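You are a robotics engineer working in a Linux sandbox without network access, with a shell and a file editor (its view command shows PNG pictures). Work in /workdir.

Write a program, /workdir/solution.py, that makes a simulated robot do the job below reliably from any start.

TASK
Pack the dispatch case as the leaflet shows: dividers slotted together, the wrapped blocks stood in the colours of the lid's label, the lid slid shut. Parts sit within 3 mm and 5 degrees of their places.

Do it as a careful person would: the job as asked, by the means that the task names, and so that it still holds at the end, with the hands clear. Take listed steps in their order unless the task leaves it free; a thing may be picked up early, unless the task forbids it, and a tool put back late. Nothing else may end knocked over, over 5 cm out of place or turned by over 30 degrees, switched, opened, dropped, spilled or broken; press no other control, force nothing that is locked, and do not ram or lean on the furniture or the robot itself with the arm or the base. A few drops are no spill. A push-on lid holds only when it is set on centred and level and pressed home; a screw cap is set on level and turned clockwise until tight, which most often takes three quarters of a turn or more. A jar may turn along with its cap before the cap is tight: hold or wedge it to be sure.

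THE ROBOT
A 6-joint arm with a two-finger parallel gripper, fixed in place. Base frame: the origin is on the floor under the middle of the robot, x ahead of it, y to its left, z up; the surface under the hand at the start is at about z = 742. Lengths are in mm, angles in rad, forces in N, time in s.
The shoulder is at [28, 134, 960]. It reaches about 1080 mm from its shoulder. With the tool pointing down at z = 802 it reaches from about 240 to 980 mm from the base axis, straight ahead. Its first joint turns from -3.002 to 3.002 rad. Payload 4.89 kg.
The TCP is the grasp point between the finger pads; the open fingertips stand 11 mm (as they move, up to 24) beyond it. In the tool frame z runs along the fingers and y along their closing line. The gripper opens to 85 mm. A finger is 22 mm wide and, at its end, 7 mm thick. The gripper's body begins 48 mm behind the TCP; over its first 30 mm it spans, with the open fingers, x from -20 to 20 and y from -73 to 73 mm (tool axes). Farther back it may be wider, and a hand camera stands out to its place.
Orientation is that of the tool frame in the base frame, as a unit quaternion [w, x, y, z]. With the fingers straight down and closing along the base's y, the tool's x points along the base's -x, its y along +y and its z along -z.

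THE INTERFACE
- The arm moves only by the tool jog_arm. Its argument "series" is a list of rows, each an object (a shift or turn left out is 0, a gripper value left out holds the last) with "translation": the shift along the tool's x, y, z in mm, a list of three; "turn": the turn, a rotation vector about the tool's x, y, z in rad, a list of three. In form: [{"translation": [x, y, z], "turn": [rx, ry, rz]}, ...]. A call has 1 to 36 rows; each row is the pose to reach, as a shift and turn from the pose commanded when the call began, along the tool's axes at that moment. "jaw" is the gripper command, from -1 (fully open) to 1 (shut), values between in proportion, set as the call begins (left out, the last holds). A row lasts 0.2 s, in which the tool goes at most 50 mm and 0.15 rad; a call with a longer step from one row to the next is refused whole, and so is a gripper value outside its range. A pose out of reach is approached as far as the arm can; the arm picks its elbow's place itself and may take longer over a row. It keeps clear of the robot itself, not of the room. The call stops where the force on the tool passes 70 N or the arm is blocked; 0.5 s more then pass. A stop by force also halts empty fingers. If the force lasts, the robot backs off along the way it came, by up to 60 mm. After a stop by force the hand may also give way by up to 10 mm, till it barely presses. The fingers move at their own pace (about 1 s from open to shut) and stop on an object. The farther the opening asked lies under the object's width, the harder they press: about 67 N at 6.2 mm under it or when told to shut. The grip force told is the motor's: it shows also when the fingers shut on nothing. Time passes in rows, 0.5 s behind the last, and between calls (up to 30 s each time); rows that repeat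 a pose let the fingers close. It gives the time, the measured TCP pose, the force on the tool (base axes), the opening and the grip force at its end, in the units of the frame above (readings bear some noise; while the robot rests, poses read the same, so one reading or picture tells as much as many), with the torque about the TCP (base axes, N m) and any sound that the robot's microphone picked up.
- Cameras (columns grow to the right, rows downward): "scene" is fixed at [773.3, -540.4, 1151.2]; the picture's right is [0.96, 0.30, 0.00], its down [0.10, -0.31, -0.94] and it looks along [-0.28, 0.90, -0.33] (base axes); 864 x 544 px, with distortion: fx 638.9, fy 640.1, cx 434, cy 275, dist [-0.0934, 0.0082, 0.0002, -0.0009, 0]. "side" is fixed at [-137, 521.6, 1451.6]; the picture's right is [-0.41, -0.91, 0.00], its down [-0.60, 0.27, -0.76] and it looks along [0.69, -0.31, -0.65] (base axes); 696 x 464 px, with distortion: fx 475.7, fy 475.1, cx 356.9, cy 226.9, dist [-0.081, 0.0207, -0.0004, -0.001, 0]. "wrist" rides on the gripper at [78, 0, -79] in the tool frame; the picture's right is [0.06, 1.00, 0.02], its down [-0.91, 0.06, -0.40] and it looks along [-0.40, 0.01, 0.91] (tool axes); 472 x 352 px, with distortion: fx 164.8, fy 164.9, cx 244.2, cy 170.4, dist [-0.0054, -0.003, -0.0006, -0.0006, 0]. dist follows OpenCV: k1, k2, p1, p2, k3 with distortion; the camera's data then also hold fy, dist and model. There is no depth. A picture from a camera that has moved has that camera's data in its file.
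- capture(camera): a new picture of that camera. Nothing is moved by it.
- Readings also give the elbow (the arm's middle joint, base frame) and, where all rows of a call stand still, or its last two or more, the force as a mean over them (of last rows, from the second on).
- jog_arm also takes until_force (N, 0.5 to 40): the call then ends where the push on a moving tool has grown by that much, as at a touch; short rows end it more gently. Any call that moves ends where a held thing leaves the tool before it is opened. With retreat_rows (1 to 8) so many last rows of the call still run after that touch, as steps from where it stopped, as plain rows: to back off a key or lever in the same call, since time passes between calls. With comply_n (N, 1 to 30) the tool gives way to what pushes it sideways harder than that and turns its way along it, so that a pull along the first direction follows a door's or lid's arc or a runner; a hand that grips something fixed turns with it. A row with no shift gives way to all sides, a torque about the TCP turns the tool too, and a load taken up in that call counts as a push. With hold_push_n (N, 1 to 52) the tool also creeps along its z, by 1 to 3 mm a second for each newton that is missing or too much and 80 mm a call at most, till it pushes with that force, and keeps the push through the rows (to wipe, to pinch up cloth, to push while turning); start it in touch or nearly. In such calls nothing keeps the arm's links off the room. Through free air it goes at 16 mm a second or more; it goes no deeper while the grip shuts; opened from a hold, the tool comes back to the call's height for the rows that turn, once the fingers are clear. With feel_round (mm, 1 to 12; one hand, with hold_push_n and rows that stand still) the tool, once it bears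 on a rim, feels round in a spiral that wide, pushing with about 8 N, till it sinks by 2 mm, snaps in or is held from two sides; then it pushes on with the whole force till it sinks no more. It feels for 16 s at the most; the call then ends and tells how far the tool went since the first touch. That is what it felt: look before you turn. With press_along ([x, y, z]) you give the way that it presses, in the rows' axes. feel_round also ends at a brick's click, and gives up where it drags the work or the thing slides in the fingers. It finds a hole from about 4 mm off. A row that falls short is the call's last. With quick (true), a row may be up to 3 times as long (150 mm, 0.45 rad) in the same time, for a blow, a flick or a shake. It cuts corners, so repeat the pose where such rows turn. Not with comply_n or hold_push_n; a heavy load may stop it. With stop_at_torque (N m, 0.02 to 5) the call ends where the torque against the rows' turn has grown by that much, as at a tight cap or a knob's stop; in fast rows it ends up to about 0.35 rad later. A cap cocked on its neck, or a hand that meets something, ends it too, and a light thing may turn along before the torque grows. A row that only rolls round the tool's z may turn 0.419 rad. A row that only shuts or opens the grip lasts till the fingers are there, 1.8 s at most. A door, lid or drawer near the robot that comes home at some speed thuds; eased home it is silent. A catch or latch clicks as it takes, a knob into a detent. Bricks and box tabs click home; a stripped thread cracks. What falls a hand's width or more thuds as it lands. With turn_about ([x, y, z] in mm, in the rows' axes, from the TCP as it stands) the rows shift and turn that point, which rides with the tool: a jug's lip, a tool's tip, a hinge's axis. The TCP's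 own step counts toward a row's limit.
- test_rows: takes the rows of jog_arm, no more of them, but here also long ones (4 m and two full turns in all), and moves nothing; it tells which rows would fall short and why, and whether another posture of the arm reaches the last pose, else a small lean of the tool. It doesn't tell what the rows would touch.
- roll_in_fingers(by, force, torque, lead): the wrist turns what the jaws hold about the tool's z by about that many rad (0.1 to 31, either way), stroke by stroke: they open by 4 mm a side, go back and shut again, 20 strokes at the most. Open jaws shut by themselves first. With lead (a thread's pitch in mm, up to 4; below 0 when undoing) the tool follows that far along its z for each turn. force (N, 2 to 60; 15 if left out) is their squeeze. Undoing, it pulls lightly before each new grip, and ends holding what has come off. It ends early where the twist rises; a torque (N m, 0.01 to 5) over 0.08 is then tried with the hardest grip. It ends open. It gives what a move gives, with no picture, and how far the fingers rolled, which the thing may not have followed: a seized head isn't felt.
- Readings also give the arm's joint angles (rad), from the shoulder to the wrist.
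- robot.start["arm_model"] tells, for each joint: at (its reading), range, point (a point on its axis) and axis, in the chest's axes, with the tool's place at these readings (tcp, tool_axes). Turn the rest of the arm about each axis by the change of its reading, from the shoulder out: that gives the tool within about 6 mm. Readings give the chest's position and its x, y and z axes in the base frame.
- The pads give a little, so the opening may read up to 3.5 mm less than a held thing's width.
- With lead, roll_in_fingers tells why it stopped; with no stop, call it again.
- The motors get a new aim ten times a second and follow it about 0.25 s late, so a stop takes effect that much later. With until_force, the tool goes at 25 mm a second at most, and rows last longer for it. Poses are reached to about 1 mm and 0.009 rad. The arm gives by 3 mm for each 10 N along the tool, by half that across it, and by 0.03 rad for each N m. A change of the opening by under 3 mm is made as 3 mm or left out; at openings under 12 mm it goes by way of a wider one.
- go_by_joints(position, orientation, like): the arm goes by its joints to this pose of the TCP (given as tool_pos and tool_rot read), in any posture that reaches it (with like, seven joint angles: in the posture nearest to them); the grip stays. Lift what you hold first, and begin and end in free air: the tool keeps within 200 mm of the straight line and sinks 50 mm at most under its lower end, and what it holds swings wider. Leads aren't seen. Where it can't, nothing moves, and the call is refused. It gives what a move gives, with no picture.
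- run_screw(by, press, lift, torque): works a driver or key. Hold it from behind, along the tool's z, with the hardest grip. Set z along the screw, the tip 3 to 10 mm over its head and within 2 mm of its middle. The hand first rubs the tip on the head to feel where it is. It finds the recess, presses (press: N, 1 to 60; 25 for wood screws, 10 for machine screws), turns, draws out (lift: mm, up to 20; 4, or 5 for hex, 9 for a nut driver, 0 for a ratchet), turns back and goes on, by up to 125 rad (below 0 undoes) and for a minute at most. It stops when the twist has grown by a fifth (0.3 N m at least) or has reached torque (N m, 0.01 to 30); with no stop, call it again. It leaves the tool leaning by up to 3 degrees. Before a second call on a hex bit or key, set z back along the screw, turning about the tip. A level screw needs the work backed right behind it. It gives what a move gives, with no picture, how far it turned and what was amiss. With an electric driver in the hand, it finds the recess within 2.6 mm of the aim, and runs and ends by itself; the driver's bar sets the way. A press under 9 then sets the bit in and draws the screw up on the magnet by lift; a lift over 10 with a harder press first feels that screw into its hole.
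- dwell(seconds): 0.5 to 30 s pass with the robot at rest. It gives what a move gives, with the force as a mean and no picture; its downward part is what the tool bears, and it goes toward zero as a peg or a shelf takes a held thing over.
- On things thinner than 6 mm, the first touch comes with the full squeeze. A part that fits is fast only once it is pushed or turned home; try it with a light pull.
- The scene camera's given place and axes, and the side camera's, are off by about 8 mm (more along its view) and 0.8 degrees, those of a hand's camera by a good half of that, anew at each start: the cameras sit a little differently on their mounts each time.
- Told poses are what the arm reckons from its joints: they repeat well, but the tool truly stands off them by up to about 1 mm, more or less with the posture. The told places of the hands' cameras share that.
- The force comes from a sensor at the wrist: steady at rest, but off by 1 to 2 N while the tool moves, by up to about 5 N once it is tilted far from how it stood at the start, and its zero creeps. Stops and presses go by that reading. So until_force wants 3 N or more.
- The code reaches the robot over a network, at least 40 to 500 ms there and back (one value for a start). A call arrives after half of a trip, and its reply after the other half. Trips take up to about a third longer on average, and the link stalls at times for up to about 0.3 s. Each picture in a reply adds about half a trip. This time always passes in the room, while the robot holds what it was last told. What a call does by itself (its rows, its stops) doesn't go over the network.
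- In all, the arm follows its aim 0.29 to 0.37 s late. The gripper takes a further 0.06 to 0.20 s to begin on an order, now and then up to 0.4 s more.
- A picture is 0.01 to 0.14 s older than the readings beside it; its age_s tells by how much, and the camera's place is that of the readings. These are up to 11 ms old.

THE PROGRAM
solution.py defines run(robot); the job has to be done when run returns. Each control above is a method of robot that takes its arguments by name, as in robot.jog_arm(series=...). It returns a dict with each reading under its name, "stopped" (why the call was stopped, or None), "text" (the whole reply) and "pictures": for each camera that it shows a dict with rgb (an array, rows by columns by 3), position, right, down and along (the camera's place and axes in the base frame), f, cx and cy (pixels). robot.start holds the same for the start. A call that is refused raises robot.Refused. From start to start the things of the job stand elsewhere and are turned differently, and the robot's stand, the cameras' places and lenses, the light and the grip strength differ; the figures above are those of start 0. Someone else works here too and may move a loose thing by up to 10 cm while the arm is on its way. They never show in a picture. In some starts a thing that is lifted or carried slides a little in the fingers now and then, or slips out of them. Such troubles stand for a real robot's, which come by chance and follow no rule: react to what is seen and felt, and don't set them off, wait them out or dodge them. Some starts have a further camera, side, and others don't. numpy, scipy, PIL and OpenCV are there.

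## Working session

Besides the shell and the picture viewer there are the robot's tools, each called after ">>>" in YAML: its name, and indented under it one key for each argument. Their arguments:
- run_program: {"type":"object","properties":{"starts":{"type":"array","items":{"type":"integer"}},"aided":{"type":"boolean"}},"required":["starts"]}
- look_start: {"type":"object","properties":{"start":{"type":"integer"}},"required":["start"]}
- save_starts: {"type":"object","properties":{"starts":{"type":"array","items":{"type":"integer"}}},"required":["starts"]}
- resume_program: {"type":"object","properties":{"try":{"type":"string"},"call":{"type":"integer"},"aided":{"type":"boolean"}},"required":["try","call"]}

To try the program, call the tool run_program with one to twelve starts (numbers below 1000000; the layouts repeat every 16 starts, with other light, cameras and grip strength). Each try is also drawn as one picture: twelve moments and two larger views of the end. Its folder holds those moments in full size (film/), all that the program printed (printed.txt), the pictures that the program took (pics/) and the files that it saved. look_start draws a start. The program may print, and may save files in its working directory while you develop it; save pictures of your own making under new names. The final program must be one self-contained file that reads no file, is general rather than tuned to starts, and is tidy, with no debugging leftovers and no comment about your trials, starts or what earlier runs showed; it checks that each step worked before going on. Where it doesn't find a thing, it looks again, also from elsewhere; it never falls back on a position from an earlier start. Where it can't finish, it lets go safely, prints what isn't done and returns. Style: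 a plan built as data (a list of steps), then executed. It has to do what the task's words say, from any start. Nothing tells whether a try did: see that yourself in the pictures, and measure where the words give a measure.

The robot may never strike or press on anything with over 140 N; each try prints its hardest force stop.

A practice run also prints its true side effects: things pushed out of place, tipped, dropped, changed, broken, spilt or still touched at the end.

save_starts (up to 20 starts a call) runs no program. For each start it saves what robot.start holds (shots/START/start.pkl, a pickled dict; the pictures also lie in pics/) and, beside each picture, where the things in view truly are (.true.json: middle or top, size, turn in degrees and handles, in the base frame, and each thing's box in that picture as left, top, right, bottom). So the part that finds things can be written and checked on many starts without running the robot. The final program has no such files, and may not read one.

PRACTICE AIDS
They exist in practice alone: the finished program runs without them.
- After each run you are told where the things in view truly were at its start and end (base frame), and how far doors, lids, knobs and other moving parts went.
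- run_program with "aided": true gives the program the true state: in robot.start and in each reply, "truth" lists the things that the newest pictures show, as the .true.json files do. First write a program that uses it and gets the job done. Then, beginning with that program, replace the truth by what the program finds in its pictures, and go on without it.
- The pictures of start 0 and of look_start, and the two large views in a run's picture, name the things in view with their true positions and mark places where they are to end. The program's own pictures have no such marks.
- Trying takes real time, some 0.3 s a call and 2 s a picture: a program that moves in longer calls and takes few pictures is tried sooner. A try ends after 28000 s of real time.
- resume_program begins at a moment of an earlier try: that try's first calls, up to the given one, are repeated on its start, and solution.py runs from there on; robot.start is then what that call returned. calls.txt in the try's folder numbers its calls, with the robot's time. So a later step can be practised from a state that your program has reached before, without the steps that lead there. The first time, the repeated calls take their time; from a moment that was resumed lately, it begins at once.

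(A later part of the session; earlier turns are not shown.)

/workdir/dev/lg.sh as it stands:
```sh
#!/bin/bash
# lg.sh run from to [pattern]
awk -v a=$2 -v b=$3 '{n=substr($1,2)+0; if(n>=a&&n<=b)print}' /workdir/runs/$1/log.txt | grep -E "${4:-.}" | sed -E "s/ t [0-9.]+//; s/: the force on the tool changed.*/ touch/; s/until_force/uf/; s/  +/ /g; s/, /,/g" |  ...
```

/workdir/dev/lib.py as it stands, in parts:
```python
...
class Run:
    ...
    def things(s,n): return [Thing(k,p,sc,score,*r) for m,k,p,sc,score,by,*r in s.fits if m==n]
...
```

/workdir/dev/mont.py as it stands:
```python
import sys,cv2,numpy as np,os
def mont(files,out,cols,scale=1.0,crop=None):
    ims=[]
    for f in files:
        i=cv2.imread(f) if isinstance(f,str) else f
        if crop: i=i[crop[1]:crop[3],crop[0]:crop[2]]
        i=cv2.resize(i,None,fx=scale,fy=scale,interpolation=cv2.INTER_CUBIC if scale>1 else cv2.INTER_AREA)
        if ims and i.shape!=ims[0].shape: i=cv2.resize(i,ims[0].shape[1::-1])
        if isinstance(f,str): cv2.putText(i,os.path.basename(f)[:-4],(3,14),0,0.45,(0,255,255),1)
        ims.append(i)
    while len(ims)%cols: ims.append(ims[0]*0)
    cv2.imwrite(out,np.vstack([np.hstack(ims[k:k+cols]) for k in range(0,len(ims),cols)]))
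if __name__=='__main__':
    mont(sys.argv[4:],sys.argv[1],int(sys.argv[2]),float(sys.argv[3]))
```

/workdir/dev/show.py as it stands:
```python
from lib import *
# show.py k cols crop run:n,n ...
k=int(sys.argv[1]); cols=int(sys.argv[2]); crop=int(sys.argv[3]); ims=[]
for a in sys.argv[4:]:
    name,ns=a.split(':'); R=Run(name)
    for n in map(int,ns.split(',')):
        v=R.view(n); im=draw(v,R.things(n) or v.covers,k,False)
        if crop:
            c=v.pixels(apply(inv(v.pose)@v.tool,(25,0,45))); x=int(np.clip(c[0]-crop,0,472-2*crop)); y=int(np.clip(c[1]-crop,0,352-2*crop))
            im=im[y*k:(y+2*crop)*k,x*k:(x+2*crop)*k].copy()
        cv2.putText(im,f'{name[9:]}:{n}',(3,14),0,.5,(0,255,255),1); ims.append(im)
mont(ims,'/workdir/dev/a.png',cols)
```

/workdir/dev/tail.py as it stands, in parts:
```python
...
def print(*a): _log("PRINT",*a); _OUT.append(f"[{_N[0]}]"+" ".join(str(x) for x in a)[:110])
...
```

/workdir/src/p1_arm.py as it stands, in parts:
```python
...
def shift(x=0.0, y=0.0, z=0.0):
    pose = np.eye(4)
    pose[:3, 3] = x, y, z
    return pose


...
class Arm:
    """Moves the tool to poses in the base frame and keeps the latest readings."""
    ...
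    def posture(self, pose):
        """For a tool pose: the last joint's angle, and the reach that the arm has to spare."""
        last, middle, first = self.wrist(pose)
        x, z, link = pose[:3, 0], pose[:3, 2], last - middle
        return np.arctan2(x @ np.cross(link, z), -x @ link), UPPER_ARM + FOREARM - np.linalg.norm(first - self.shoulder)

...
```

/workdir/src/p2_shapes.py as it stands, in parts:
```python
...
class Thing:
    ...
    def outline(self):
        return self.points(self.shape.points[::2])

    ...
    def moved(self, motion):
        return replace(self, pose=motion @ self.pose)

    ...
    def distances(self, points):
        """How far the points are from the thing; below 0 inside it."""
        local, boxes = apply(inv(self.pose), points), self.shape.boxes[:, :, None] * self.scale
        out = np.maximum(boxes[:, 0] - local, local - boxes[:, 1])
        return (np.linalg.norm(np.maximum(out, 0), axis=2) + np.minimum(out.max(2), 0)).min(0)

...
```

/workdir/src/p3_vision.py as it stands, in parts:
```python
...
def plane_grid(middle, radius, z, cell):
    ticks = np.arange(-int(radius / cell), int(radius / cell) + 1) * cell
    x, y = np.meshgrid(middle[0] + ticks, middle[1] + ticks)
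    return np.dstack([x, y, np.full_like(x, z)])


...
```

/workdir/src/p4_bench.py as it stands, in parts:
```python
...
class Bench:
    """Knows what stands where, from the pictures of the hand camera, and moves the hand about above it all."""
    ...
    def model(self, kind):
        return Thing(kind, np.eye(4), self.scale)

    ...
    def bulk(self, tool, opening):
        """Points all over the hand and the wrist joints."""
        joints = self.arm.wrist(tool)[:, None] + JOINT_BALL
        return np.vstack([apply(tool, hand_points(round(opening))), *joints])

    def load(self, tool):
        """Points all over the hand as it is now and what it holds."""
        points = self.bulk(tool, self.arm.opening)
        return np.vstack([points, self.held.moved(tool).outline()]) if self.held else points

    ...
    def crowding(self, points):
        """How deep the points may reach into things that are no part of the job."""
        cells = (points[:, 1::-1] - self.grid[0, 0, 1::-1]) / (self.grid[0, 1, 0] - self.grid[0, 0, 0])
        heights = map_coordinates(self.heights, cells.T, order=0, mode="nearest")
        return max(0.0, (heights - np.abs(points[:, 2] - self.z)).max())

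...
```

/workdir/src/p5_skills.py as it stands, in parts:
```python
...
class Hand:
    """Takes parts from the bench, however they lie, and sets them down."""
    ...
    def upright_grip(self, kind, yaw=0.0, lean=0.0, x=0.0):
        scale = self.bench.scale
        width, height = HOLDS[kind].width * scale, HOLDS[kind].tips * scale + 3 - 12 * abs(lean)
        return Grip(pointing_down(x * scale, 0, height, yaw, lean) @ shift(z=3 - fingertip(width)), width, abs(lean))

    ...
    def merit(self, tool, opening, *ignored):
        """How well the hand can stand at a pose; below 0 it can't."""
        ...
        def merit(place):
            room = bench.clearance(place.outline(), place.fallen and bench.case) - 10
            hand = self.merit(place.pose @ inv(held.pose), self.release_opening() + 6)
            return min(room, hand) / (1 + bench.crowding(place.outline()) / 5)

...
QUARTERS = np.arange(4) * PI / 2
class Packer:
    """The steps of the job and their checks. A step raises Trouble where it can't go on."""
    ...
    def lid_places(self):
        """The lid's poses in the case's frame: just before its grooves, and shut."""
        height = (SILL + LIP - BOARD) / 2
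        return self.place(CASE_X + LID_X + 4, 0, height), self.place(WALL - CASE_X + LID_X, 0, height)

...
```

```bash
cd /workdir; dev/lg.sh 023_start35 735 760 "" 200 | grep -v "travel" | head -50
```

```text
[736] dwell 3.4
[737] dwell 2.8
[738] dwell 3.3
[738] fit check_held block copper [401.64 744.31 774.36] -67.9 d [-0.69 0. 0.27] [-0. 24. -0.] sc 0.63
[739] let_go 1159 1 {'jaw': 0.3} [402.5,743.3,843.5] F [-1.16,-0.95,0.44] T [0.18,-0.15,0.04] op 30.0 0.0 
[740] stand_block 1390 7 [402.5,743.1,914.0] F [-0.1,-1.3,0.2] T [0.17,0.0,0.02] op 30.0 0.1 
[741] fit check_case case [338.39 755.95 747.48] 22.1 d [-0.04 -0.17 0. ] [0. 0. 0.] sc 0.88
[741] fit block_is_in block copper [401.2 742.87 755.69] 21.7 d [-0.62 0.24 0. ] [ 0. 0. -6.] sc 0.7
[741] block in 0.7 0.6
[741] ===== slide the lid shut
[759] STOCK 7.7 z 747.5 scale 1.027 mount [-2.9 2.36 4.98] [ 9.34 -2.99 0.62]
[759] case [338.66 756.21 747.48] 22.0 1.0 0.85
[759] leaflet [290.74 910.59 747.48] -8.4 1.0 0.83
[759] lid [307.1 601.12 747.48] 17.5 1.0 0.91
[759] PRINT slide the lid shut: there is no room for the lid
```

```bash
cd /workdir; cat > dev/state.py <<'EOF'
from lib import *
def unflat(x):
    if isinstance(x,tuple) and x and x[0]=='THING': return Thing(**x[1])
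    if isinstance(x,list): return [unflat(y) for y in x]
    if isinstance(x,dict): return {k:unflat(v) for k,v in x.items()}
    return x
def packer(run,step):
    S,TR=pickle.load(open(f'/workdir/runs/{run}/states.pkl','rb'))
    name=[k for k in S if step in k][0]; n,blob=S[name]
    d=unflat(pickle.loads(blob)); self=Packer.__new__(Packer)
    a=self.arm=Arm.__new__(Arm); a.robot=None; a.shoulder=d.pop('shoulder'); a.aim=d.pop('aim'); a.pose=a.aim.copy(); a.opening=30
    b=self.bench=Bench.__new__(Bench); g=d.pop('gridmid'); b.__dict__.update(d); b.robot=None; b.arm=a; b.grid=plane_grid(g[:2],620,g[2],5)
    self.hand=Hand(b); self.seen_in_cell=False
    return self
def topmap(b,extra=(),k=3):
    im=cv2.applyColorMap(np.uint8(b.heights*1.7),cv2.COLORMAP_BONE); im=cv2.resize(im,None,fx=k,fy=k,interpolation=cv2.INTER_NEAREST)
    for ts,c in ((b.things(),(0,255,0)),(extra,(0,0,255))):
        for t in ts:
            P=t.outline() if isinstance(t,Thing) else t
            for u in (((P[:,:2]-b.grid[0,0,:2])/5+.5)*k).astype(int): cv2.circle(im,tuple(map(int,u)),0,c,-1)
    return im[::-1]
EOF
cd dev; cat > t15.py <<'EOF'
from state import *
p=packer('023_start35','slide'); b=p.bench
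entry,shut=(b.case.pose@pl for pl in p.lid_places())
lid=b.model('lid').moved(entry)
print([ (t.kind,t.distances(lid.outline()).min().round(1)) for t in [b.case,b.leaflet,b.lid]])
for yaw in QUARTERS:
    g=p.hand.upright_grip('lid',yaw)
    for pose in (entry,shift(z=3)@shut):
        tool=pose@g.pose; pts=b.bulk(tool,30)
        print(round(yaw,2),p.hand.merit(tool,30,b.lid),p.arm.posture(tool),p.arm.posture(shift(z=70)@tool),b.leaflet.distances(pts).min(),b.case.distances(pts).min(),b.crowding(pts))
cv2.imwrite('a.png',topmap(b,[lid]))
EOF
python3 t15.py
```

```text
[('case', np.float64(4.1)), ('leaflet', np.float64(61.2)), ('lid', np.float64(121.7))]
0.0 -100.0 (np.float64(-2.5820351870300238), np.float64(-3.2841740356478795)) (np.float64(-2.5820351870300238), np.float64(-17.69075071454745)) 81.23688001892519 67.86572147260195 0.0
0.0 2.477118408598152 (np.float64(-2.479474722185804), np.float64(105.73212796832502)) (np.float64(-2.479474722185804), np.float64(88.87603463452945)) 137.49738878094843 23.949138545770378 0.0
1.57 -100.0 (np.float64(2.130353793354666), np.float64(-3.2841740356478795)) (np.float64(2.130353793354666), np.float64(-17.69075071454745)) 58.93207654933983 52.66376745295391 0.0
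1.57 2.6691746080978005 (np.float64(2.232914258198886), np.float64(105.73212796832502)) (np.float64(2.232914258198886), np.float64(88.87603463452945)) 115.80559487776755 39.88461636516159 0.0
3.14 -100.0 (np.float64(0.5595574665597695), np.float64(-3.2841740356478795)) (np.float64(0.5595574665597695), np.float64(-17.69075071454745)) 81.23688001892519 67.86572147260195 0.0
3.14 3.832004848032938 (np.float64(0.6621179314039896), np.float64(105.73212796832502)) (np.float64(0.6621179314039896), np.float64(88.87603463452945)) 137.49738878094843 23.949138545770378 0.0
4.71 -100.0 (np.float64(-1.0112388602351274), np.float64(-3.2841740356478795)) (np.float64(-1.0112388602351274), np.float64(-17.69075071454745)) 94.97980372121526 52.66376745295391 0.0
4.71 3.6949124033265734 (np.float64(-0.9086783953909072), np.float64(105.73212796832502)) (np.float64(-0.9086783953909072), np.float64(88.87603463452945)) 142.96275479704542 39.88461636516159 0.0
```

View /workdir/dev/a.png

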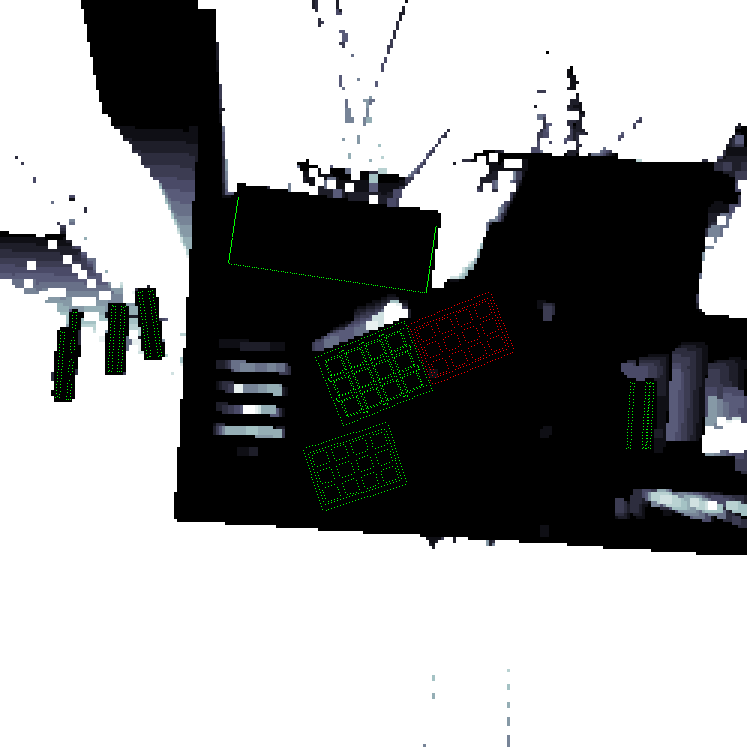

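```bash
cd /workdir; dev/lg.sh 023_start6 128 160 "" 190 | grep -v "check_case"
```

```text
[128] touch 1277 21 {'uf': 8} [278.2,640.9,810.8] F [0.9,0.2,1.6] T [0.0,0.08,0.01] op 0.0 61.0 stopped in row 19 touch
[129] touch 1279 4 [277.8,640.5,866.2] F [0.6,0.7,0.1] T [-0.09,0.09,-0.03] op 0.0 57.4 
[129] PRINT short proud -0.2
[129] ===== slot in short divider 3
[130] travel 802 19 {'jaw': 0.49} [-0.8,543.7,848.4] F [-0.2,-0.7,0.9] T [0.1,-0.03,0.01] op 21.9 0.0 
[132] travel 802 20 {'jaw': 0.49} [-1.1,543.4,848.3] F [-0.7,0.3,0.6] T [-0.03,-0.11,0.02] op 21.9 0.0 
[133] fit inspect short brown [ -0.32 545.37 749.91] -179.2 d [-0.26 -0.22 0.26] [0. 0. 1.] sc 0.87
[133] fit inspect short brown [ -0.3 545.37 749.91] -179.2 d [ 4.72 -0.22 0.26] [0. 0. 1.] sc 0.87
[133] fit inspect short brown [ -0.35 545.37 749.91] -179.2 d [-5.23 -0.22 0.26] [0. 0. 1.] sc 0.87
[133] seen short [-0.23 -0.22 0.26] 0.87
[134] grasp 1140 4 [-0.1,543.8,817.7] F [0.3,0.5,1.2] T [-0.06,0.04,0.01] op 21.9 0.0 
[135] grasp 1140 6 {'uf': 6} [0.1,544.2,794.1] F [-0.1,0.0,0.7] T [0.01,-0.02,0.01] op 21.9 0.1 
[136] close_on 1128 1 {'jaw': 1.0} [0.1,544.3,794.1] F [0.03,0.63,0.59] T [0.0,-0.04,-0.02] op 5.6 69.7 
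[137] TRUTH short divider [-1.0,543.0,776.0] 1.0 [760.0,792.0]
[137] INHAND [ 0.08 -0.54 9.4 ] 1
[137] lift 1151 3 [-0.5,543.7,813.5] F [0.6,-0.2,-0.1] T [0.04,0.07,-0.02] op 5.6 8.6 
[138] TRUTH short divider [270.0,674.0,850.0] 12.0 [834.0,866.0]
[138] travel 802 17 [271.2,675.3,886.9] F [-0.2,-0.7,0.3] T [0.11,-0.05,0.02] op 5.6 69.4 
[139] fit check_held short brown [270.77 675.42 842.85] -168.3 d [-0. -0.26 -0. ] [ 0. -0. -2.] sc 0.57
[139] error [-0.46 -0.5 9.77] [-0.58 1.78 3.53]
[140] TRUTH short divider [270.0,675.0,842.0] 12.0 [826.0,859.0]
[140] correct 184 5 {'uf': 6} [271.0,675.1,879.0] F [-1.31,-0.74,4.36] T [0.07,-0.17,-0.01] op 5.6 69.5 
[141] fit check_held short brown [271.17 675.76 834.82] -168.4 d [-0. -0.27 -0. ] [ 0. -0. -2.] sc 0.59
[141] error [-0.52 -0.66 1.75] [0.46 7.73 2.88]
[142] correct 184 3 {'uf': 6} [271.0,675.0,878.9] F [-0.75,-0.04,7.7] T [0.09,-0.39,0.02] op 5.6 69.7 
[143] fit check_held short brown [271.16 675.4 834.63] -168.3 d [-0. -0.28 -0. ] [ 0. -0. -2.] sc 0.58
[143] error [-0.52 -0.5 1.55] [2.85 9.02 2.81]
[144] correct 184 3 {'uf': 6} [271.3,674.9,879.0] F [-0.32,-0.91,10.15] T [0.16,-0.5,-0.01] op 5.6 69.9 
[145] TRUTH dispatch case [279.0,642.0,787.0] 101.0 [747.0,826.0]
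[145] TRUTH long divider [296.0,645.0,771.0] -79.0 [755.0,787.0]
[145] TRUTH short divider [271.0,675.0,835.0] 12.0 [812.0,859.0]
[145] SLID short [-1. -0.1 7.6] 8
[145] work_down 1333 6 {'uf': 8} [270.5,674.8,870.7] F [-4.28,-1.53,13.13] T [0.04,-0.39,-0.04] op 5.6 69.6 
[145] PRINT wiggle 0 2 0 3.0
[146] TRUTH long divider [263.0,639.0,771.0] 101.0 [755.0,787.0]
[146] TRUTH short divider [280.0,643.0,771.0] 11.0 [755.0,787.0]
[146] TRUTH short divider [286.0,609.0,771.0] -169.0 [755.0,787.0]
[146] work_down 1341 12 [270.8,674.8,869.1] F [-3.64,-0.11,10.83] T [0.09,-0.48,-0.04] op 5.6 69.7 
[147] TRUTH short divider [272.0,676.0,832.0] 12.0 [805.0,859.0]
[147] SLID short [-1.9 0.4 6.6] 12
[147] work_down 1333 7 {'uf': 8} [270.9,675.2,866.7] F [-0.1,-0.5,1.0] T [0.11,-0.06,-0.01] op 5.6 69.7 stopped in row 5 touch
[148] work_down 1335 4 [272.2,673.6,866.7] F [-1.37,1.38,4.9] T [0.1,-0.13,0.0] op 5.6 69.2 
[149] work_down 1333 7 {'uf': 8} [272.1,673.6,865.9] F [-0.8,1.0,0.7] T [0.04,-0.2,0.0] op 5.6 69.3 stopped in row 4 touch
[150] TRUTH short divider [273.0,673.0,831.0] 12.0 [805.0,858.0]
[150] work_down 1335 3 [272.0,673.2,865.9] F [-0.61,0.59,4.05] T [0.01,-0.23,0.0] op 5.6 69.5 
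[151] work_down 1333 7 {'uf': 8} [272.2,673.2,866.0] F [-0.2,0.3,2.1] T [0.07,-0.12,0.03] op 5.6 69.7 stopped in row 4 touch
[152] work_down 1335 3 [271.9,673.4,865.7] F [1.29,-1.16,4.75] T [-0.01,-0.19,-0.01] op 5.6 69.6 
[153] work_down 1333 7 {'uf': 8} [271.5,673.7,865.4] F [0.3,0.5,0.7] T [0.0,-0.09,0.02] op 5.6 69.4 stopped in row 4 touch
[154] work_down 1335 4 [271.2,674.2,865.7] F [-0.91,-0.38,5.24] T [0.06,-0.3,-0.01] op 5.6 70.2 
[155] work_down 1333 7 {'uf': 8} [271.1,674.2,865.5] F [-0.4,0.4,1.1] T [0.0,-0.12,0.02] op 5.6 69.4 stopped in row 3 touch
[156] work_down 1335 4 [271.7,674.2,865.7] F [-2.88,0.04,6.44] T [0.07,-0.32,0.02] op 5.6 69.8 
[157] TRUTH short divider [273.0,674.0,839.0] 12.0 [813.0,866.0]
[157] slot_divider 1357 3 {'uf': 10} [272.0,674.0,873.8] F [-0.5,-0.3,-0.4] T [0.06,-0.08,-0.03] op 5.6 69.8 
[157] PRINT slot in short divider 3: the divider doesn't go in
[158] TRUTH short divider [273.0,674.0,887.0] 12.0 [861.0,914.0]
[158] rise 787 2 [272.7,673.4,922.2] F [0.1,0.2,-0.4] T [-0.02,0.0,-0.01] op 5.6 69.9 
[159] TRUTH short divider [119.0,584.0,904.0] -5.0 [876.0,931.0]
[159] travel 802 10 [117.3,584.6,938.0] F [-0.21,-0.55,-0.11] T [0.05,0.03,0.0] op 5.6 69.0 
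```

```bash
cd /workdir; grep -h "fit check_held \(short\|long\)" runs/02[23]_*/log.txt | awk '{print $4,$NF}' | sort | uniq -c | awk '{printf "%s:%s x%s  ",$2,$3,$1}'; echo; grep "fit check_held" runs/023_start6/log.txt | cut -c1-40 | head -8; grep -h SLID runs/0{19,2}*/log.txt | awk '{print}' | cut -c1-60 | head -50 | paste - - ; cd dev; python3 show.py 3 3 90 023_start6:118,139,143
```

```text
long:0.41 x1  long:0.49 x1  long:0.58 x1  long:0.63 x2  long:0.64 x1  long:0.65 x1  long:0.66 x3  long:0.67 x1  long:0.7 x1  long:0.76 x2  long:0.77 x3  long:0.78 x1  long:0.79 x3  long:0.8 x3  long:0.81 x4  long:0.84 x1  short:0.3 x2  short:0.31 x2  short:0.36 x2  short:0.37 x1  short:0.38 x1  short:0.39 x1  short:0.41 x2  short:0.42 x2  short:0.43 x2  short:0.44 x2  short:0.45 x2  short:0.46 x1  short:0.47 x2  short:0.48 x2  short:0.49 x1  short:0.5 x3  short:0.51 x2  short:0.54 x3  short:0.55 x2  short:0.56 x1  short:0.57 x2  short:0.58 x1  short:0.59 x2  short:0.6 x1  short:0.62 x1  short:0.63 x1  short:0.76 x1  short:0.77 x1  
[47]   fit check_held long cream [260.86
[49]   fit check_held long cream [260.95
[69]   fit check_held long cream [295.01
[71]   fit check_held long cream [294.45
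[91]   fit check_held short brown [284.6
[93]   fit check_held short brown [284.5
[115]   fit check_held short brown [278.
[117]   fit check_held short brown [278.
[61] PRINT SLID long [ 1.5 -1.2 10.4] 0	[81] PRINT SLID long [0.5 0.3 1.9] 0
[87] PRINT SLID long [ 0.2 -0.2  7.5] 0	[113] PRINT SLID short [-0.6  0.3  9.9] 0
[159] PRINT SLID short [-0.4 -0.3  3.4] 0	[206] PRINT SLID block [-0.4  0.2 27.5] 0
[247] PRINT SLID block [ 0.5 -0.  12. ] 0	[285] PRINT SLID block [-1.1  0.1 13.5] 0
[364] PRINT SLID block [ 0.1  0.1 10.8] 0	[442] PRINT SLID block [-0.1  0.5 13. ] 0
[483] PRINT SLID block [-0.2 -0.9 13.3] 0	[565] PRINT SLID block [ 0.3  0.5 29.5] 0
[632] PRINT SLID block [-0.1 -0.1 12.9] 0	[701] PRINT SLID block [-0.8 -0.4 13. ] 0
[768] PRINT SLID block [-0.3  0.5 17.3] 0	[60] PRINT SLID long [0.3 0.4 9.7] 0
[100] PRINT SLID long [1.1 0.4 0.7] 7	[108] PRINT SLID long [ 0.5 -0.2  0.8] 1
[115] PRINT SLID long [-0.5 -0.9 11.5] 0	[144] PRINT SLID short [ 1.4  0.5 10.2] 0
[238] PRINT SLID block [-1.7  0.  29.7] 0	[277] PRINT SLID block [-1.5  2.  11.2] 0
[316] PRINT SLID block [ 0.2  0.6 11.7] 0	[355] PRINT SLID block [-0.1  0.4 16. ] 0
[394] PRINT SLID block [ 1.3 -0.5 12.9] 0	[473] PRINT SLID block [ 0.7  0.3 11.4] 0
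[513] PRINT SLID block [-0.3 -0.3 12.1] 0	[553] PRINT SLID block [ 0.3  0.4 29.8] 0
[592] PRINT SLID block [ 0.4  0.2 11.8] 0	[671] PRINT SLID block [ 0.2  0.1 17.6] 0
[72] PRINT SLID long [-0.4  0.1 -0.4] 8	[80] PRINT SLID long [ 0.1  0.  -0.7] 0
[87] PRINT SLID long [ 0.2  0.5 11.5] 0	[114] PRINT SLID long [ 1.9  0.  10.4] 0
[140] PRINT SLID short [ 0.7 -0.3 10. ] 0	[237] PRINT SLID block [ 1.4 -0.8 30.5] 0
[277] PRINT SLID block [ 0.3 -0.1 11. ] 0	[314] PRINT SLID block [ 0.   0.  11.5] 0
[352] PRINT SLID block [-1.1  0.2 17. ] 0	[391] PRINT SLID block [-0.5 -0.5 10.1] 0
[431] PRINT SLID block [-0.4  0.2  9.5] 0	[471] PRINT SLID block [ 0.2 -0.5 10.4] 0
[510] PRINT SLID block [ 0.5 -1.6 12.2] 0	[589] PRINT SLID block [ 0.2  1.6 10.7] 0
[656] PRINT SLID block [ 1.3 -1.3 12.5] 0	[60] PRINT SLID long [ 1.4  0.2 13.3] 0
[85] PRINT SLID long [-1.5  0.5 14. ] 0	[111] PRINT SLID short [ 0.4 -1.7 13.7] 0
[204] PRINT SLID block [-1.1 -0.1 29.8] 0	[243] PRINT SLID block [ 0.2 -0.2 11.5] 0Traceback (most recent call last):
  File "/workdir/dev/show.py", line 7, in <module>
    v=R.view(n); im=draw(v,R.things(n) or v.covers,k,False)
  File "/workdir/dev/lib.py", line 30, in view
    m=s.meta[n]; f=sorted(glob.glob(s.d+'/pics/*_wrist.png'),key=lambda x:int(os.path.basename(x).split('_')[0]))[-len(s.meta):][sorted(s.meta).index(n)][:-4]; p=json.load(open(f+'.json')); p['rgb']=cv2.imread(f+'.png')[...,::-1]
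      ~~~~~~^^^
KeyError: 118
```

```bash
cd /workdir/dev; python3 show.py 3 3 85 023_start6:117,139,71
```

```text
(no output)
```

View /workdir/dev/a.png

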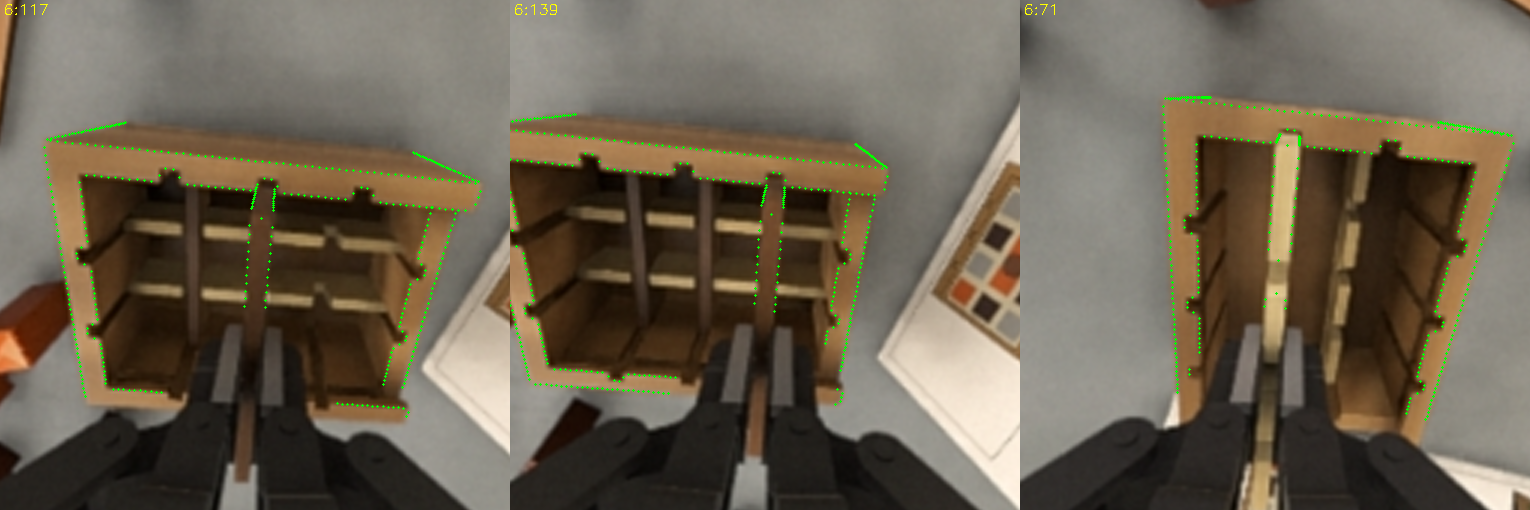

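```bash
cd /workdir; dev/lg.sh 023_start8 62 182 "" 170 | grep -v "check_case\|travel 802 [0-9]* \[\|TRUTH.*block\|^\[[0-9]*\] block\|^\[[0-9]*\] short" | head -80
```

```text
[62] travel 802 20 {'jaw': 0.48} [576.7,419.3,837.4] F [0.2,0.8,-0.2] T [-0.11,0.03,0.02] op 22.1 0.1 
[63] fit inspect long cream [576.74 418.76 738.43] -88.1 d [-0.01 0.22 0.16] [ 0. 0. -1.] sc 0.9
[63] fit inspect long cream [576.53 424.87 738.4 ] -88.1 d [-1.13 0.21 0.13] [ 0. 0. -0.] sc 0.66
[63] fit inspect long cream [576.9 413.94 738.35] -88.1 d [-0.19 0.22 0.08] [ 0. 0. -1.] sc 0.71
[63] seen long [-0.01 0.22 0.16] 0.9
[64] grasp 1140 4 [576.9,419.4,806.6] F [0.2,0.9,0.6] T [-0.12,0.02,0.01] op 22.1 0.1 
[65] grasp 1140 6 {'uf': 6} [576.7,419.1,783.1] F [0.5,0.7,0.5] T [-0.09,0.06,0.02] op 22.1 0.2 
[66] close_on 1128 1 {'jaw': 1.0} [576.7,419.1,783.0] F [0.55,0.78,0.53] T [-0.12,0.07,0.02] op 5.9 96.6 
[67] lift 1151 3 [576.6,419.1,802.9] F [0.2,0.4,0.6] T [-0.05,0.01,0.01] op 0.0 1.3 
[67] PRINT slot in long divider 2: the part has slipped out of the fingers
[68] rise 787 5 [576.4,419.0,812.9] F [0.3,0.4,0.4] T [-0.05,0.05,0.0] op 0.0 78.4 stopped in row 1: the held thing left the tool; the commanded pose is now the measured 
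[69] rise 787 4 [576.2,419.0,909.7] F [0.9,0.5,0.4] T [-0.07,0.13,0.0] op 0.0 77.6 
[70] let_go 1159 1 {'jaw': 0.69} [576.3,419.1,909.5] F [1.13,0.63,0.49] T [-0.08,0.16,0.0] op 12.9 0.1 
[96] fit find_fallen long [466.31 231.1 737.86] -82.4 d [-1.04 0.56 0.51] [-4. 0. 17.] sc 0.5
[96] fit find_fallen long [433.54 225.91 741.98] 90.6 d [0. 0. 0.] [0. 0. 0.] sc 0.0
[96] fit find_fallen long [467.02 230.16 737.8 ] -82.8 d [0. 0. 0.] [ 0. 0. -0.] sc 0.0
[105] fit find_fallen long [361.16 217.09 740.78] -88.3 d [0. 0. 0.] [0. 0. 0.] sc 0.0
[105] fit find_fallen long [394.58 221.25 736.71] 91.7 d [0. 0. 0.] [0. 0. 0.] sc 0.0
[105] fit find_fallen long [361.04 217.08 737.8 ] 97.1 d [0. 0. 0.] [ 0. -0. 0.] sc 0.0
[113] fit find_fallen long [626.77 577.14 750.68] 12.5 d [ 0.77 -1.27 -0.89] [-59. 5. -12.] sc 0.45
[113] fit find_fallen long [633.3 544.13 755.04] -165.6 d [ 0.95 -0.48 0.93] [-51. -4. 8.] sc 0.41
[113] fit find_fallen long [626.79 577.28 737.8 ] 11.2 d [ 0.9 0. -0.88] [0. 1. 0.] sc 0.33
[113] STOCK 40.1 z 734.7 scale 1.028 mount [ 6.92 -0.15 2.18] [-2.24 10.37 -1.54]
[113] case [574.59 198.7 734.72] -78.6 1.0 0.87
[113] leaflet [721.44 292.29 734.72] -87.1 1.0 0.84
[113] lid [413.75 224.08 734.72] 97.3 1.0 0.93
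[113] long cream [576. 418.52 738.63] 92.1 1.0 0.6
[113] ===== slot in long divider 2
[114] travel 802 28 {'jaw': 0.48} [576.0,418.2,838.4] F [0.8,0.6,0.5] T [-0.07,0.12,0.0] op 22.1 0.0 
[116] travel 802 20 {'jaw': 0.48} [575.7,418.2,838.7] F [-0.1,0.8,0.7] T [-0.09,-0.02,0.0] op 22.1 0.1 
[117] fit inspect long cream [576.11 418.65 738.78] -88.0 d [-0.13 0.12 0.16] [ 0. 0. -2.] sc 0.9
[117] fit inspect long cream [576.11 418.76 738.78] -88.0 d [4.76 0.12 0.16] [ 0. 0. -2.] sc 0.89
[117] fit inspect long cream [576.23 413.97 738.86] -88.0 d [-0.44 0.06 0.24] [ 0. 0. -2.] sc 0.71
[117] seen long [-0.13 0.12 0.16] 0.9
[118] grasp 1140 4 [576.4,418.5,808.2] F [0.2,1.3,1.2] T [-0.17,0.02,0.01] op 22.1 0.1 
[119] grasp 1140 6 {'uf': 6} [575.9,418.4,783.6] F [-0.1,0.7,0.0] T [-0.07,0.0,0.01] op 22.1 0.1 
[120] close_on 1128 1 {'jaw': 1.0} [575.9,418.4,783.6] F [-0.1,0.92,-0.12] T [-0.1,-0.04,0.02] op 5.9 96.2 
[121] TRUTH long divider [576.0,419.0,776.0] -88.0 [759.0,793.0]
[121] INHAND [0.04 0.29 0.24] 0
[121] lift 1151 3 [576.3,418.8,804.1] F [1.3,0.6,1.0] T [-0.06,0.18,0.0] op 5.9 95.9 
[122] TRUTH long divider [569.0,314.0,752.0] -167.0 [735.0,768.0]
[122] SLID long [ 0.3 26.7 130. ] 0
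[122] PRINT slot in long divider 2: the arm was stopped on its way
[123] let_go 1159 1 {'jaw': 0.69} [565.2,286.9,909.9] F [-0.09,0.53,0.45] T [-0.06,0.01,0.01] op 12.9 0.0 
[149] fit find_fallen long [465.73 230.65 734.43] -83.0 d [0. 0. 0.] [0. 0. 0.] sc 0.0
[149] fit find_fallen long [432.52 226.33 739.8 ] 97.0 d [0. 0. 0.] [0. 0. 0.] sc 0.0
[149] fit find_fallen long [465.94 230.67 737.8 ] -82.6 d [0. 0. 0.] [ 0. 0. -0.] sc 0.0
[158] fit find_fallen long [360.6 217.58 739.56] -93.0 d [0. 0. 0.] [0. 0. 0.] sc 0.0
[158] fit find_fallen long [394.17 221.58 736.8 ] 87.0 d [0. 0. 0.] [0. 0. 0.] sc 0.0
[158] fit find_fallen long [360.55 217.57 737.8 ] 96.8 d [0. 0. 0.] [ 0. -0. 0.] sc 0.0
[167] fit find_fallen long [874.96 406.72 804.49] -171.0 d [-0.42 -2.91 0.69] [-98. 10. 17.] sc 0.14
[167] fit find_fallen long [873.7 441.02 808.25] 13.7 d [-0.01 -1.08 -1.07] [-83. 8. -23.] sc 0.15
[167] fit find_fallen long [871.75 439.97 737.8 ] 3.1 d [-2.1 0. -0.06] [ 0. 38. 0.] sc 0.12
[167] STOCK 43.9 z 734.7 scale 1.028 mount [ 6.92 -0.15 2.18] [-2.24 10.37 -1.54]
[167] case [574.52 198.83 734.72] -78.6 1.0 0.87
[167] leaflet [720.11 292.46 734.72] -86.9 1.0 0.65
[167] lid [413.6 224.11 734.72] 97.3 1.0 0.91
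[167] long cream [568.27 313.66 734.11] 13.4 1.0 0.45
[167] ===== slot in long divider 2
[168] travel 802 31 {'jaw': 0.05} [412.9,224.6,824.5] F [0.4,1.2,1.2] T [-0.16,0.05,0.01] op 40.3 0.1 
[170] travel 802 22 {'jaw': 0.05} [412.7,225.0,824.8] F [0.6,0.5,0.7] T [-0.07,0.09,0.0] op 40.3 0.0 
[171] fit inspect lid [413.82 224.13 734.72] -82.7 d [0.02 0.21 0. ] [ 0. 0. -1.] sc 0.91
[171] seen lid [0.02 0.21 0. ] 0.91
[172] grasp 1140 4 [413.5,224.5,793.9] F [0.2,0.8,0.9] T [-0.11,0.03,0.0] op 40.3 0.1 
[173] grasp 1140 6 {'uf': 6} [413.8,224.5,769.6] F [-0.3,1.1,0.7] T [-0.14,-0.05,0.01] op 40.3 0.1 
[174] close_on 1128 1 {'jaw': 1.0} [413.8,224.6,769.8] F [-0.27,1.02,1.17] T [-0.16,0.04,0.0] op 20.5 97.2 
[175] lift 1151 3 [413.2,224.3,789.3] F [0.1,1.3,-0.1] T [-0.19,0.02,0.0] op 20.5 98.4 
[177] fit check_held lid [ 862.76 -116.17 800.38] -179.8 d [ 0.19 0.01 -0.05] [-3. -2. 3.] sc 0.85
[178] set_down 1206 1 [863.8,-116.3,832.0] F [-0.2,0.9,-0.1] T [-0.1,-0.02,0.0] op 20.5 97.8 
[179] set_down 1207 19 {'uf': 4} [864.3,-116.3,769.9] F [0.4,1.5,2.4] T [-0.05,0.19,-0.02] op 20.5 98.0 
[180] let_go 1159 1 {'jaw': 0.28} [864.4,-116.2,769.0] F [0.4,1.37,1.44] T [-0.19,0.06,0.0] op 31.4 0.4 
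[181] set_down 1211 5 [864.0,-116.3,808.9] F [0.4,0.8,0.4] T [-0.11,0.05,0.0] op 31.4 0.2 
[181] PRINT slot in long divider 2: the hand can't get at the part
[182] rise 787 5 [863.8,-116.0,910.8] F [0.6,2.1,0.4] T [-0.3,0.09,-0.01] op 31.4 0.1 
```

```bash
cd /workdir; cat runs/023_start6/printed.txt | cut -c1-200 | tail -5; for d in runs/01[6-9]_* runs/02*; do if [ -f $d/log.txt ]; then echo -n "$(basename $d): "; awk '/ lift [0-9]+ /{n++} /held thing left|slipped out/{if(n!=l){printf "out@%d ",n; l=n}} /INHAND/{s=$0; gsub(/.*INHAND \[|\].*/,"",s); split(s,a," "); if(a[3]>2.5) printf "slid@%d(%s) ",n,a[3]} END{printf " lifts %d\n",n}' $d/log.txt; fi; done | column -c 200
```

```text
[296]Not done: slot in short divider 3; stand block 1 of row 1; stand block 2 of row 1; stand block 3 of row 1; sta cpu 122bash: column: command not found
```

```bash
cd /workdir; dev/lg.sh 023_start12 0 700 "PRINT|STOCK|^\[[0-9]*\]  +(block|case)|TRUTH.*(block|case)" 110 | grep -v "fit \|proud" | awk '{n=substr($1,2)+0; if(n<60||(n>=465&&n<=560)||n>640)print}' | paste - - | column -t -s$'\t' | cut -c1-200 | head -70
```

```text
bash: column: command not found
```

```bash
cd /workdir; cat > dev/slips.sh <<'EOF'
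for d in "$@"; do if [ -f $d/log.txt ]; then echo -n "$(basename $d): "; awk '/ lift [0-9]+ /{n++} /held thing left|slipped out|SLID.* [0-9][0-9][0-9]\./{if(n!=l){printf "out@%d ",n; l=n}} /INHAND/{s=$0; gsub(/.*INHAND \[|\].*/,"",s); split(s,a," "); if(a[3]>2.5) printf "slid@%d(%s) ",n+1,a[3]} END{printf " lifts %d\n",n}' $d/log.txt; fi; done | paste - - -
EOF
chmod +x dev/slips.sh; dev/slips.sh runs/01[6-9]_* runs/02*
```

```text
018_start0:  lifts 0	018_start1:  lifts 0	018_start4:  lifts 0
018_start7:  lifts 0	019_start10:  lifts 0	019_start11:  lifts 0
019_start2:  lifts 0	019_start3:  lifts 0	019_start5:  lifts 0
019_start6:  lifts 0	019_start8:  lifts 0	019_start9:  lifts 0
022_start35:  lifts 20	022_start37: out@1 out@5  lifts 23	022_start6: out@1 out@4  lifts 6
022_start8:  lifts 18	023_start12:  lifts 14	023_start35:  lifts 21
023_start6: slid@5(9.4)  lifts 5	023_start8: out@2 out@3  lifts 4	
```

```bash
cd /workdir; dev/lg.sh 023_start12 0 700 "PRINT|STOCK|^\[[0-9]*\]  +(block|case)|TRUTH.*(block|case)" 110 | grep -v "fit \|proud" | awk '{n=substr($1,2)+0; if(n<60||(n>=465&&n<=560)||n>640)print}' | cut -c1-75| paste - - | head -70
```

```text
[0] TRUTH dispatch case [552.0,420.0,773.0] -31.0 [733.0,813.0]	[0] TRUTH copper wrapped block [746.0,178.0,762.0] 143.0 [733.0,790.0]
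[0] TRUTH silver wrapped block [651.0,145.0,762.0] -100.0 [733.0,790.0]	[0] TRUTH dark wrapped block [597.0,69.0,762.0] 39.0 [733.0,790.0]
[0] TRUTH silver wrapped block [570.0,174.0,762.0] 21.0 [733.0,790.0]	[0] TRUTH dark wrapped block [522.0,258.0,762.0] -7.0 [733.0,790.0]
[0] TRUTH copper wrapped block [706.0,350.0,762.0] 171.0 [733.0,790.0]	[0] TRUTH copper wrapped block [481.0,202.0,762.0] 168.0 [733.0,790.0]
[0] TRUTH dark wrapped block [823.0,352.0,762.0] -84.0 [733.0,790.0]	[0] TRUTH silver wrapped block [668.0,80.0,762.0] 62.0 [733.0,790.0]
[0] TRUTH dark wrapped block [472.0,341.0,762.0] 138.0 [733.0,790.0]	[32] STOCK 20.2 z 733.3 scale 0.983 mount [-0.29 -2.86 -3.27] [-1.12 10.03 
[32] case [552.44 419.85 733.27] -30.7 1.0 0.89	[32] block dark [823.04 351.73 733.27] 5.1 1.0 0.5
[32] block dark [471.56 340.51 733.27] 47.6 1.0 0.45	[32] block copper [706.17 349.78 733.27] 82.0 1.0 0.44
[32] block copper [745.35 177.67 733.27] 52.7 1.0 0.44	[32] block copper [620.85 315.38 733.27] 24.8 1.0 0.42
[32] block dark [522.03 258.12 733.27] -7.0 1.0 0.42	[32] block copper [480.98 201.85 733.27] 79.7 1.0 0.41
[32] block dark [596.43 68.96 733.27] 38.6 1.0 0.39	[32] block silver [740.52 261.6 733.27] 81.3 1.0 0.38
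[32] block silver [569.82 174.28 733.27] 20.8 1.0 0.37	[32] block silver [651.11 145. 733.27] 79.7 1.0 0.32
[32] block silver [667.49 80.21 733.27] 61.4 1.0 0.3	[32] block silver [241.93 609.81 733.27] 50.3 1.0 0.17
[32] block silver [165.5 698.19 733.27] 33.0 1.0 0.16	[33] TRUTH dispatch case [617.0,442.0,773.0] -31.0 [733.0,813.0]
[34] PRINT find the parts and read the label: the case is not where it was	[53] STOCK 20.4 z 733.3 scale 0.983 mount [-0.29 -2.86 -3.27] [-1.12 10.03 
[53] case [616.37 441.96 733.27] -30.9 1.0 0.84	[53] block dark [822.97 351.59 733.27] 4.7 1.0 0.48
[53] block copper [745.49 177.44 733.27] 53.2 1.0 0.45	[53] block dark [521.97 258.19 733.27] -7.9 1.0 0.45
[53] block dark [471.38 340.58 733.27] 47.2 1.0 0.45	[53] block copper [620.86 315.26 733.27] 24.4 1.0 0.43
[53] block dark [596.22 68.56 733.27] 38.8 1.0 0.42	[53] block copper [480.77 201.65 733.27] 79.7 1.0 0.41
[53] block silver [740.44 261.36 733.27] 81.2 1.0 0.41	[53] block copper [705.98 349.63 733.27] 81.8 1.0 0.4
[53] block silver [569.82 174.06 733.27] 21.7 1.0 0.36	[53] block silver [650.99 144.83 733.27] 79.6 1.0 0.32
[53] block silver [667.49 79.99 733.27] 61.2 1.0 0.31	[53] block silver [241.99 609.44 733.27] 49.7 1.0 0.18
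[468] TRUTH copper wrapped block [632.0,433.0,770.0] -121.0 [741.0,798.0]	[470] PRINT stand block 4 of row 2: no such part is to be seen
[514] STOCK 17.9 z 733.2 scale 0.983 mount [-0.28 -2.9 -3.19] [-1.12 10.03 	[514] case [616.54 442.07 733.18] -30.9 1.0 0.82
[514] block copper [481.19 201.9 733.18] 79.6 1.0 0.44	[514] block dark [471.54 340.48 733.18] 47.8 1.0 0.42
[514] block copper [620.83 315.4 733.18] 25.4 1.0 0.39	[514] block silver [651.08 144.67 733.18] 79.9 1.0 0.35
[514] block silver [667.75 79.77 733.18] 61.6 1.0 0.33	[514] block silver [245.22 606.96 733.18] 47.9 1.0 0.18
[524] PRINT stand block 4 of row 2: no such part is to be seen	[644] TRUTH silver wrapped block [554.0,440.0,770.0] -31.0 [741.0,798.0]
[646] PRINT stand block 2 of row 3: no such part is to be seen	[690] STOCK 17.5 z 733.2 scale 0.983 mount [-0.28 -2.9 -3.19] [-1.12 10.03 
[690] case [616.45 442.04 733.18] -30.9 1.0 0.83	[690] block copper [481.04 201.68 733.18] 79.6 1.0 0.41
[690] block copper [620.84 315.35 733.18] 25.1 1.0 0.38	[690] block silver [667.62 79.74 733.18] 60.7 1.0 0.33
[690] block silver [245.57 607.07 733.18] 47.7 1.0 0.18	[696] PRINT stand block 2 of row 3: no such part is to be seen
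```

```bash
cd /workdir; dev/lg.sh 023_start12 170 650 "=====|fit inspect|TRUTH.*block.*770.0|PRINT" 110 | cut -c1-90| paste - - | head -30; dev/lg.sh 023_start12 128 134 "" 170
```

```text
[174] PRINT short proud -0.5	[174] ===== slot in short divider 3
[178] fit inspect short brown [334.1 506.54 736.2 ] 140.5 d [-0.22 -0.37 -0.43] [ 0. 0. -3	[178] fit inspect short brown [334.11 506.53 736.2 ] 140.5 d [ 4.76 -0.37 -0.43] [ 0. 0. -
[178] fit inspect short brown [334.09 506.55 736.2 ] 140.5 d [-5.2 -0.37 -0.43] [ 0. 0. -3	[197] PRINT short proud -0.4
[197] ===== stand block 1 of row 1	[201] fit inspect block copper [706.01 349.68 733.18] 171.3 d [-0.09 -0.2 0. ] [0. 0. 6.] 
[227] TRUTH copper wrapped block [590.0,498.0,799.0] -121.0 [770.0,827.0]	[232] TRUTH copper wrapped block [590.0,498.0,770.0] -121.0 [741.0,798.0]
[234] ===== stand block 2 of row 1	[238] fit inspect block silver [740.45 261.55 733.18] 171.4 d [ 0.28 -0.15 0. ] [0. 0. 2.]
[273] ===== stand block 3 of row 1	[277] fit inspect block dark [823.23 351.57 733.18] -174.2 d [-0.29 -0.03 0. ] [ 0. 0. 16.
[281] fit inspect block dark [471.6 340.38 733.18] -132.6 d [0.02 0.13 0. ] [ 0. 0. -18.] 	[285] fit inspect block dark [522.03 257.97 733.18] 172.2 d [-0.14 0.46 0. ] [ 0. 0. 14.] 
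[316] TRUTH dark wrapped block [648.0,462.0,770.0] 57.0 [741.0,798.0]	[318] ===== stand block 4 of row 1
[322] fit inspect block silver [569.84 174.43 733.18] -159.0 d [-0. -0.14 0. ] [ 0. 0. -24	[355] TRUTH silver wrapped block [678.0,445.0,770.0] 59.0 [741.0,798.0]
[357] ===== stand block 1 of row 2	[361] fit inspect block dark [596.72 68.9 733.18] -141.6 d [-0.6 0.41 0. ] [ 0. 0. -22.] s
[393] TRUTH dark wrapped block [572.0,468.0,770.0] -31.0 [741.0,798.0]	[395] ===== stand block 2 of row 2
[399] fit inspect block copper [823.2 351.55 733.18] -174.0 d [0.02 0.02 0. ] [0. 0. 4.] s	[430] TRUTH dark wrapped block [601.0,450.0,770.0] -32.0 [741.0,798.0]
[432] ===== stand block 3 of row 2	[436] fit inspect block copper [745.56 177.59 733.18] 143.2 d [-0.1 0.11 0. ] [ 0. 0. -5.]
[468] TRUTH copper wrapped block [632.0,433.0,770.0] -121.0 [741.0,798.0]	[470] ===== stand block 4 of row 2
[470] PRINT stand block 4 of row 2: no such part is to be seen	[520] ===== stand block 4 of row 2
[524] fit inspect block dark [471.64 340.42 733.18] -132.7 d [-0.02 0.11 0. ] [ 0. 0. -9.]	[524] PRINT stand block 4 of row 2: no such part is to be seen
[569] ===== stand block 4 of row 2	[573] fit inspect block dark [471.71 340.44 733.18] -133.0 d [-0.09 0.25 0. ] [ 0. 0. -14.
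[605] TRUTH dark wrapped block [662.0,416.0,770.0] 59.0 [741.0,798.0]	[607] ===== stand block 1 of row 3
[611] fit inspect block silver [651.23 144.52 733.18] 170.0 d [-0.11 0.1 0. ] [ 0. 0. -2.]	[639] TRUTH silver wrapped block [554.0,440.0,799.0] -31.0 [770.0,827.0]
[644] TRUTH silver wrapped block [554.0,440.0,770.0] -31.0 [741.0,798.0]	[646] ===== stand block 2 of row 3
[646] PRINT stand block 2 of row 3: no such part is to be seen	
[128] travel 802 22 {'jaw': 0.48} [789.8,137.5,827.8] F [-0.6,0.1,0.6] T [-0.01,-0.08,0.03] op 22.0 0.1 
[129] fit inspect short brown [793.7 139.94 731.6 ] -150.3 d [-4.25 -0.37 2.23] [ 0. 0. -1.] sc 0.67
[129] fit inspect short brown [795.86 141.17 731.61] -150.3 d [-1.73 -0.37 2.24] [ 0. 0. -0.] sc 0.67
[129] fit inspect short brown [784.46 134.66 731.61] -150.3 d [ 1.4 -0.38 2.24] [ 0. 0. -0.] sc 0.69
[129] seen short [ 6.4 -0.38 2.24] 0.69
[130] grasp 1140 3 [784.0,134.8,798.9] F [-0.9,0.7,0.5] T [-0.09,-0.13,0.0] op 22.0 0.1 
[131] grasp 1140 6 {'uf': 6} [784.4,134.8,775.5] F [-1.0,0.4,0.7] T [-0.06,-0.14,0.02] op 22.0 0.2 
[132] close_on 1128 1 {'jaw': 1.0} [784.5,135.0,776.6] F [-0.84,0.33,2.74] T [-0.09,-0.11,0.02] op 0.0 82.8 
[133] let_go 1159 1 {'jaw': 0.69} [784.6,135.0,776.8] F [-0.74,0.54,4.01] T [-0.09,-0.07,0.0] op 12.8 0.1 
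[133] PRINT slot in short divider 2: the fingers didn't close on the part
[134] rise 787 6 [783.7,135.3,907.8] F [-1.0,0.5,-0.2] T [-0.08,-0.15,0.01] op 12.8 0.2 
```

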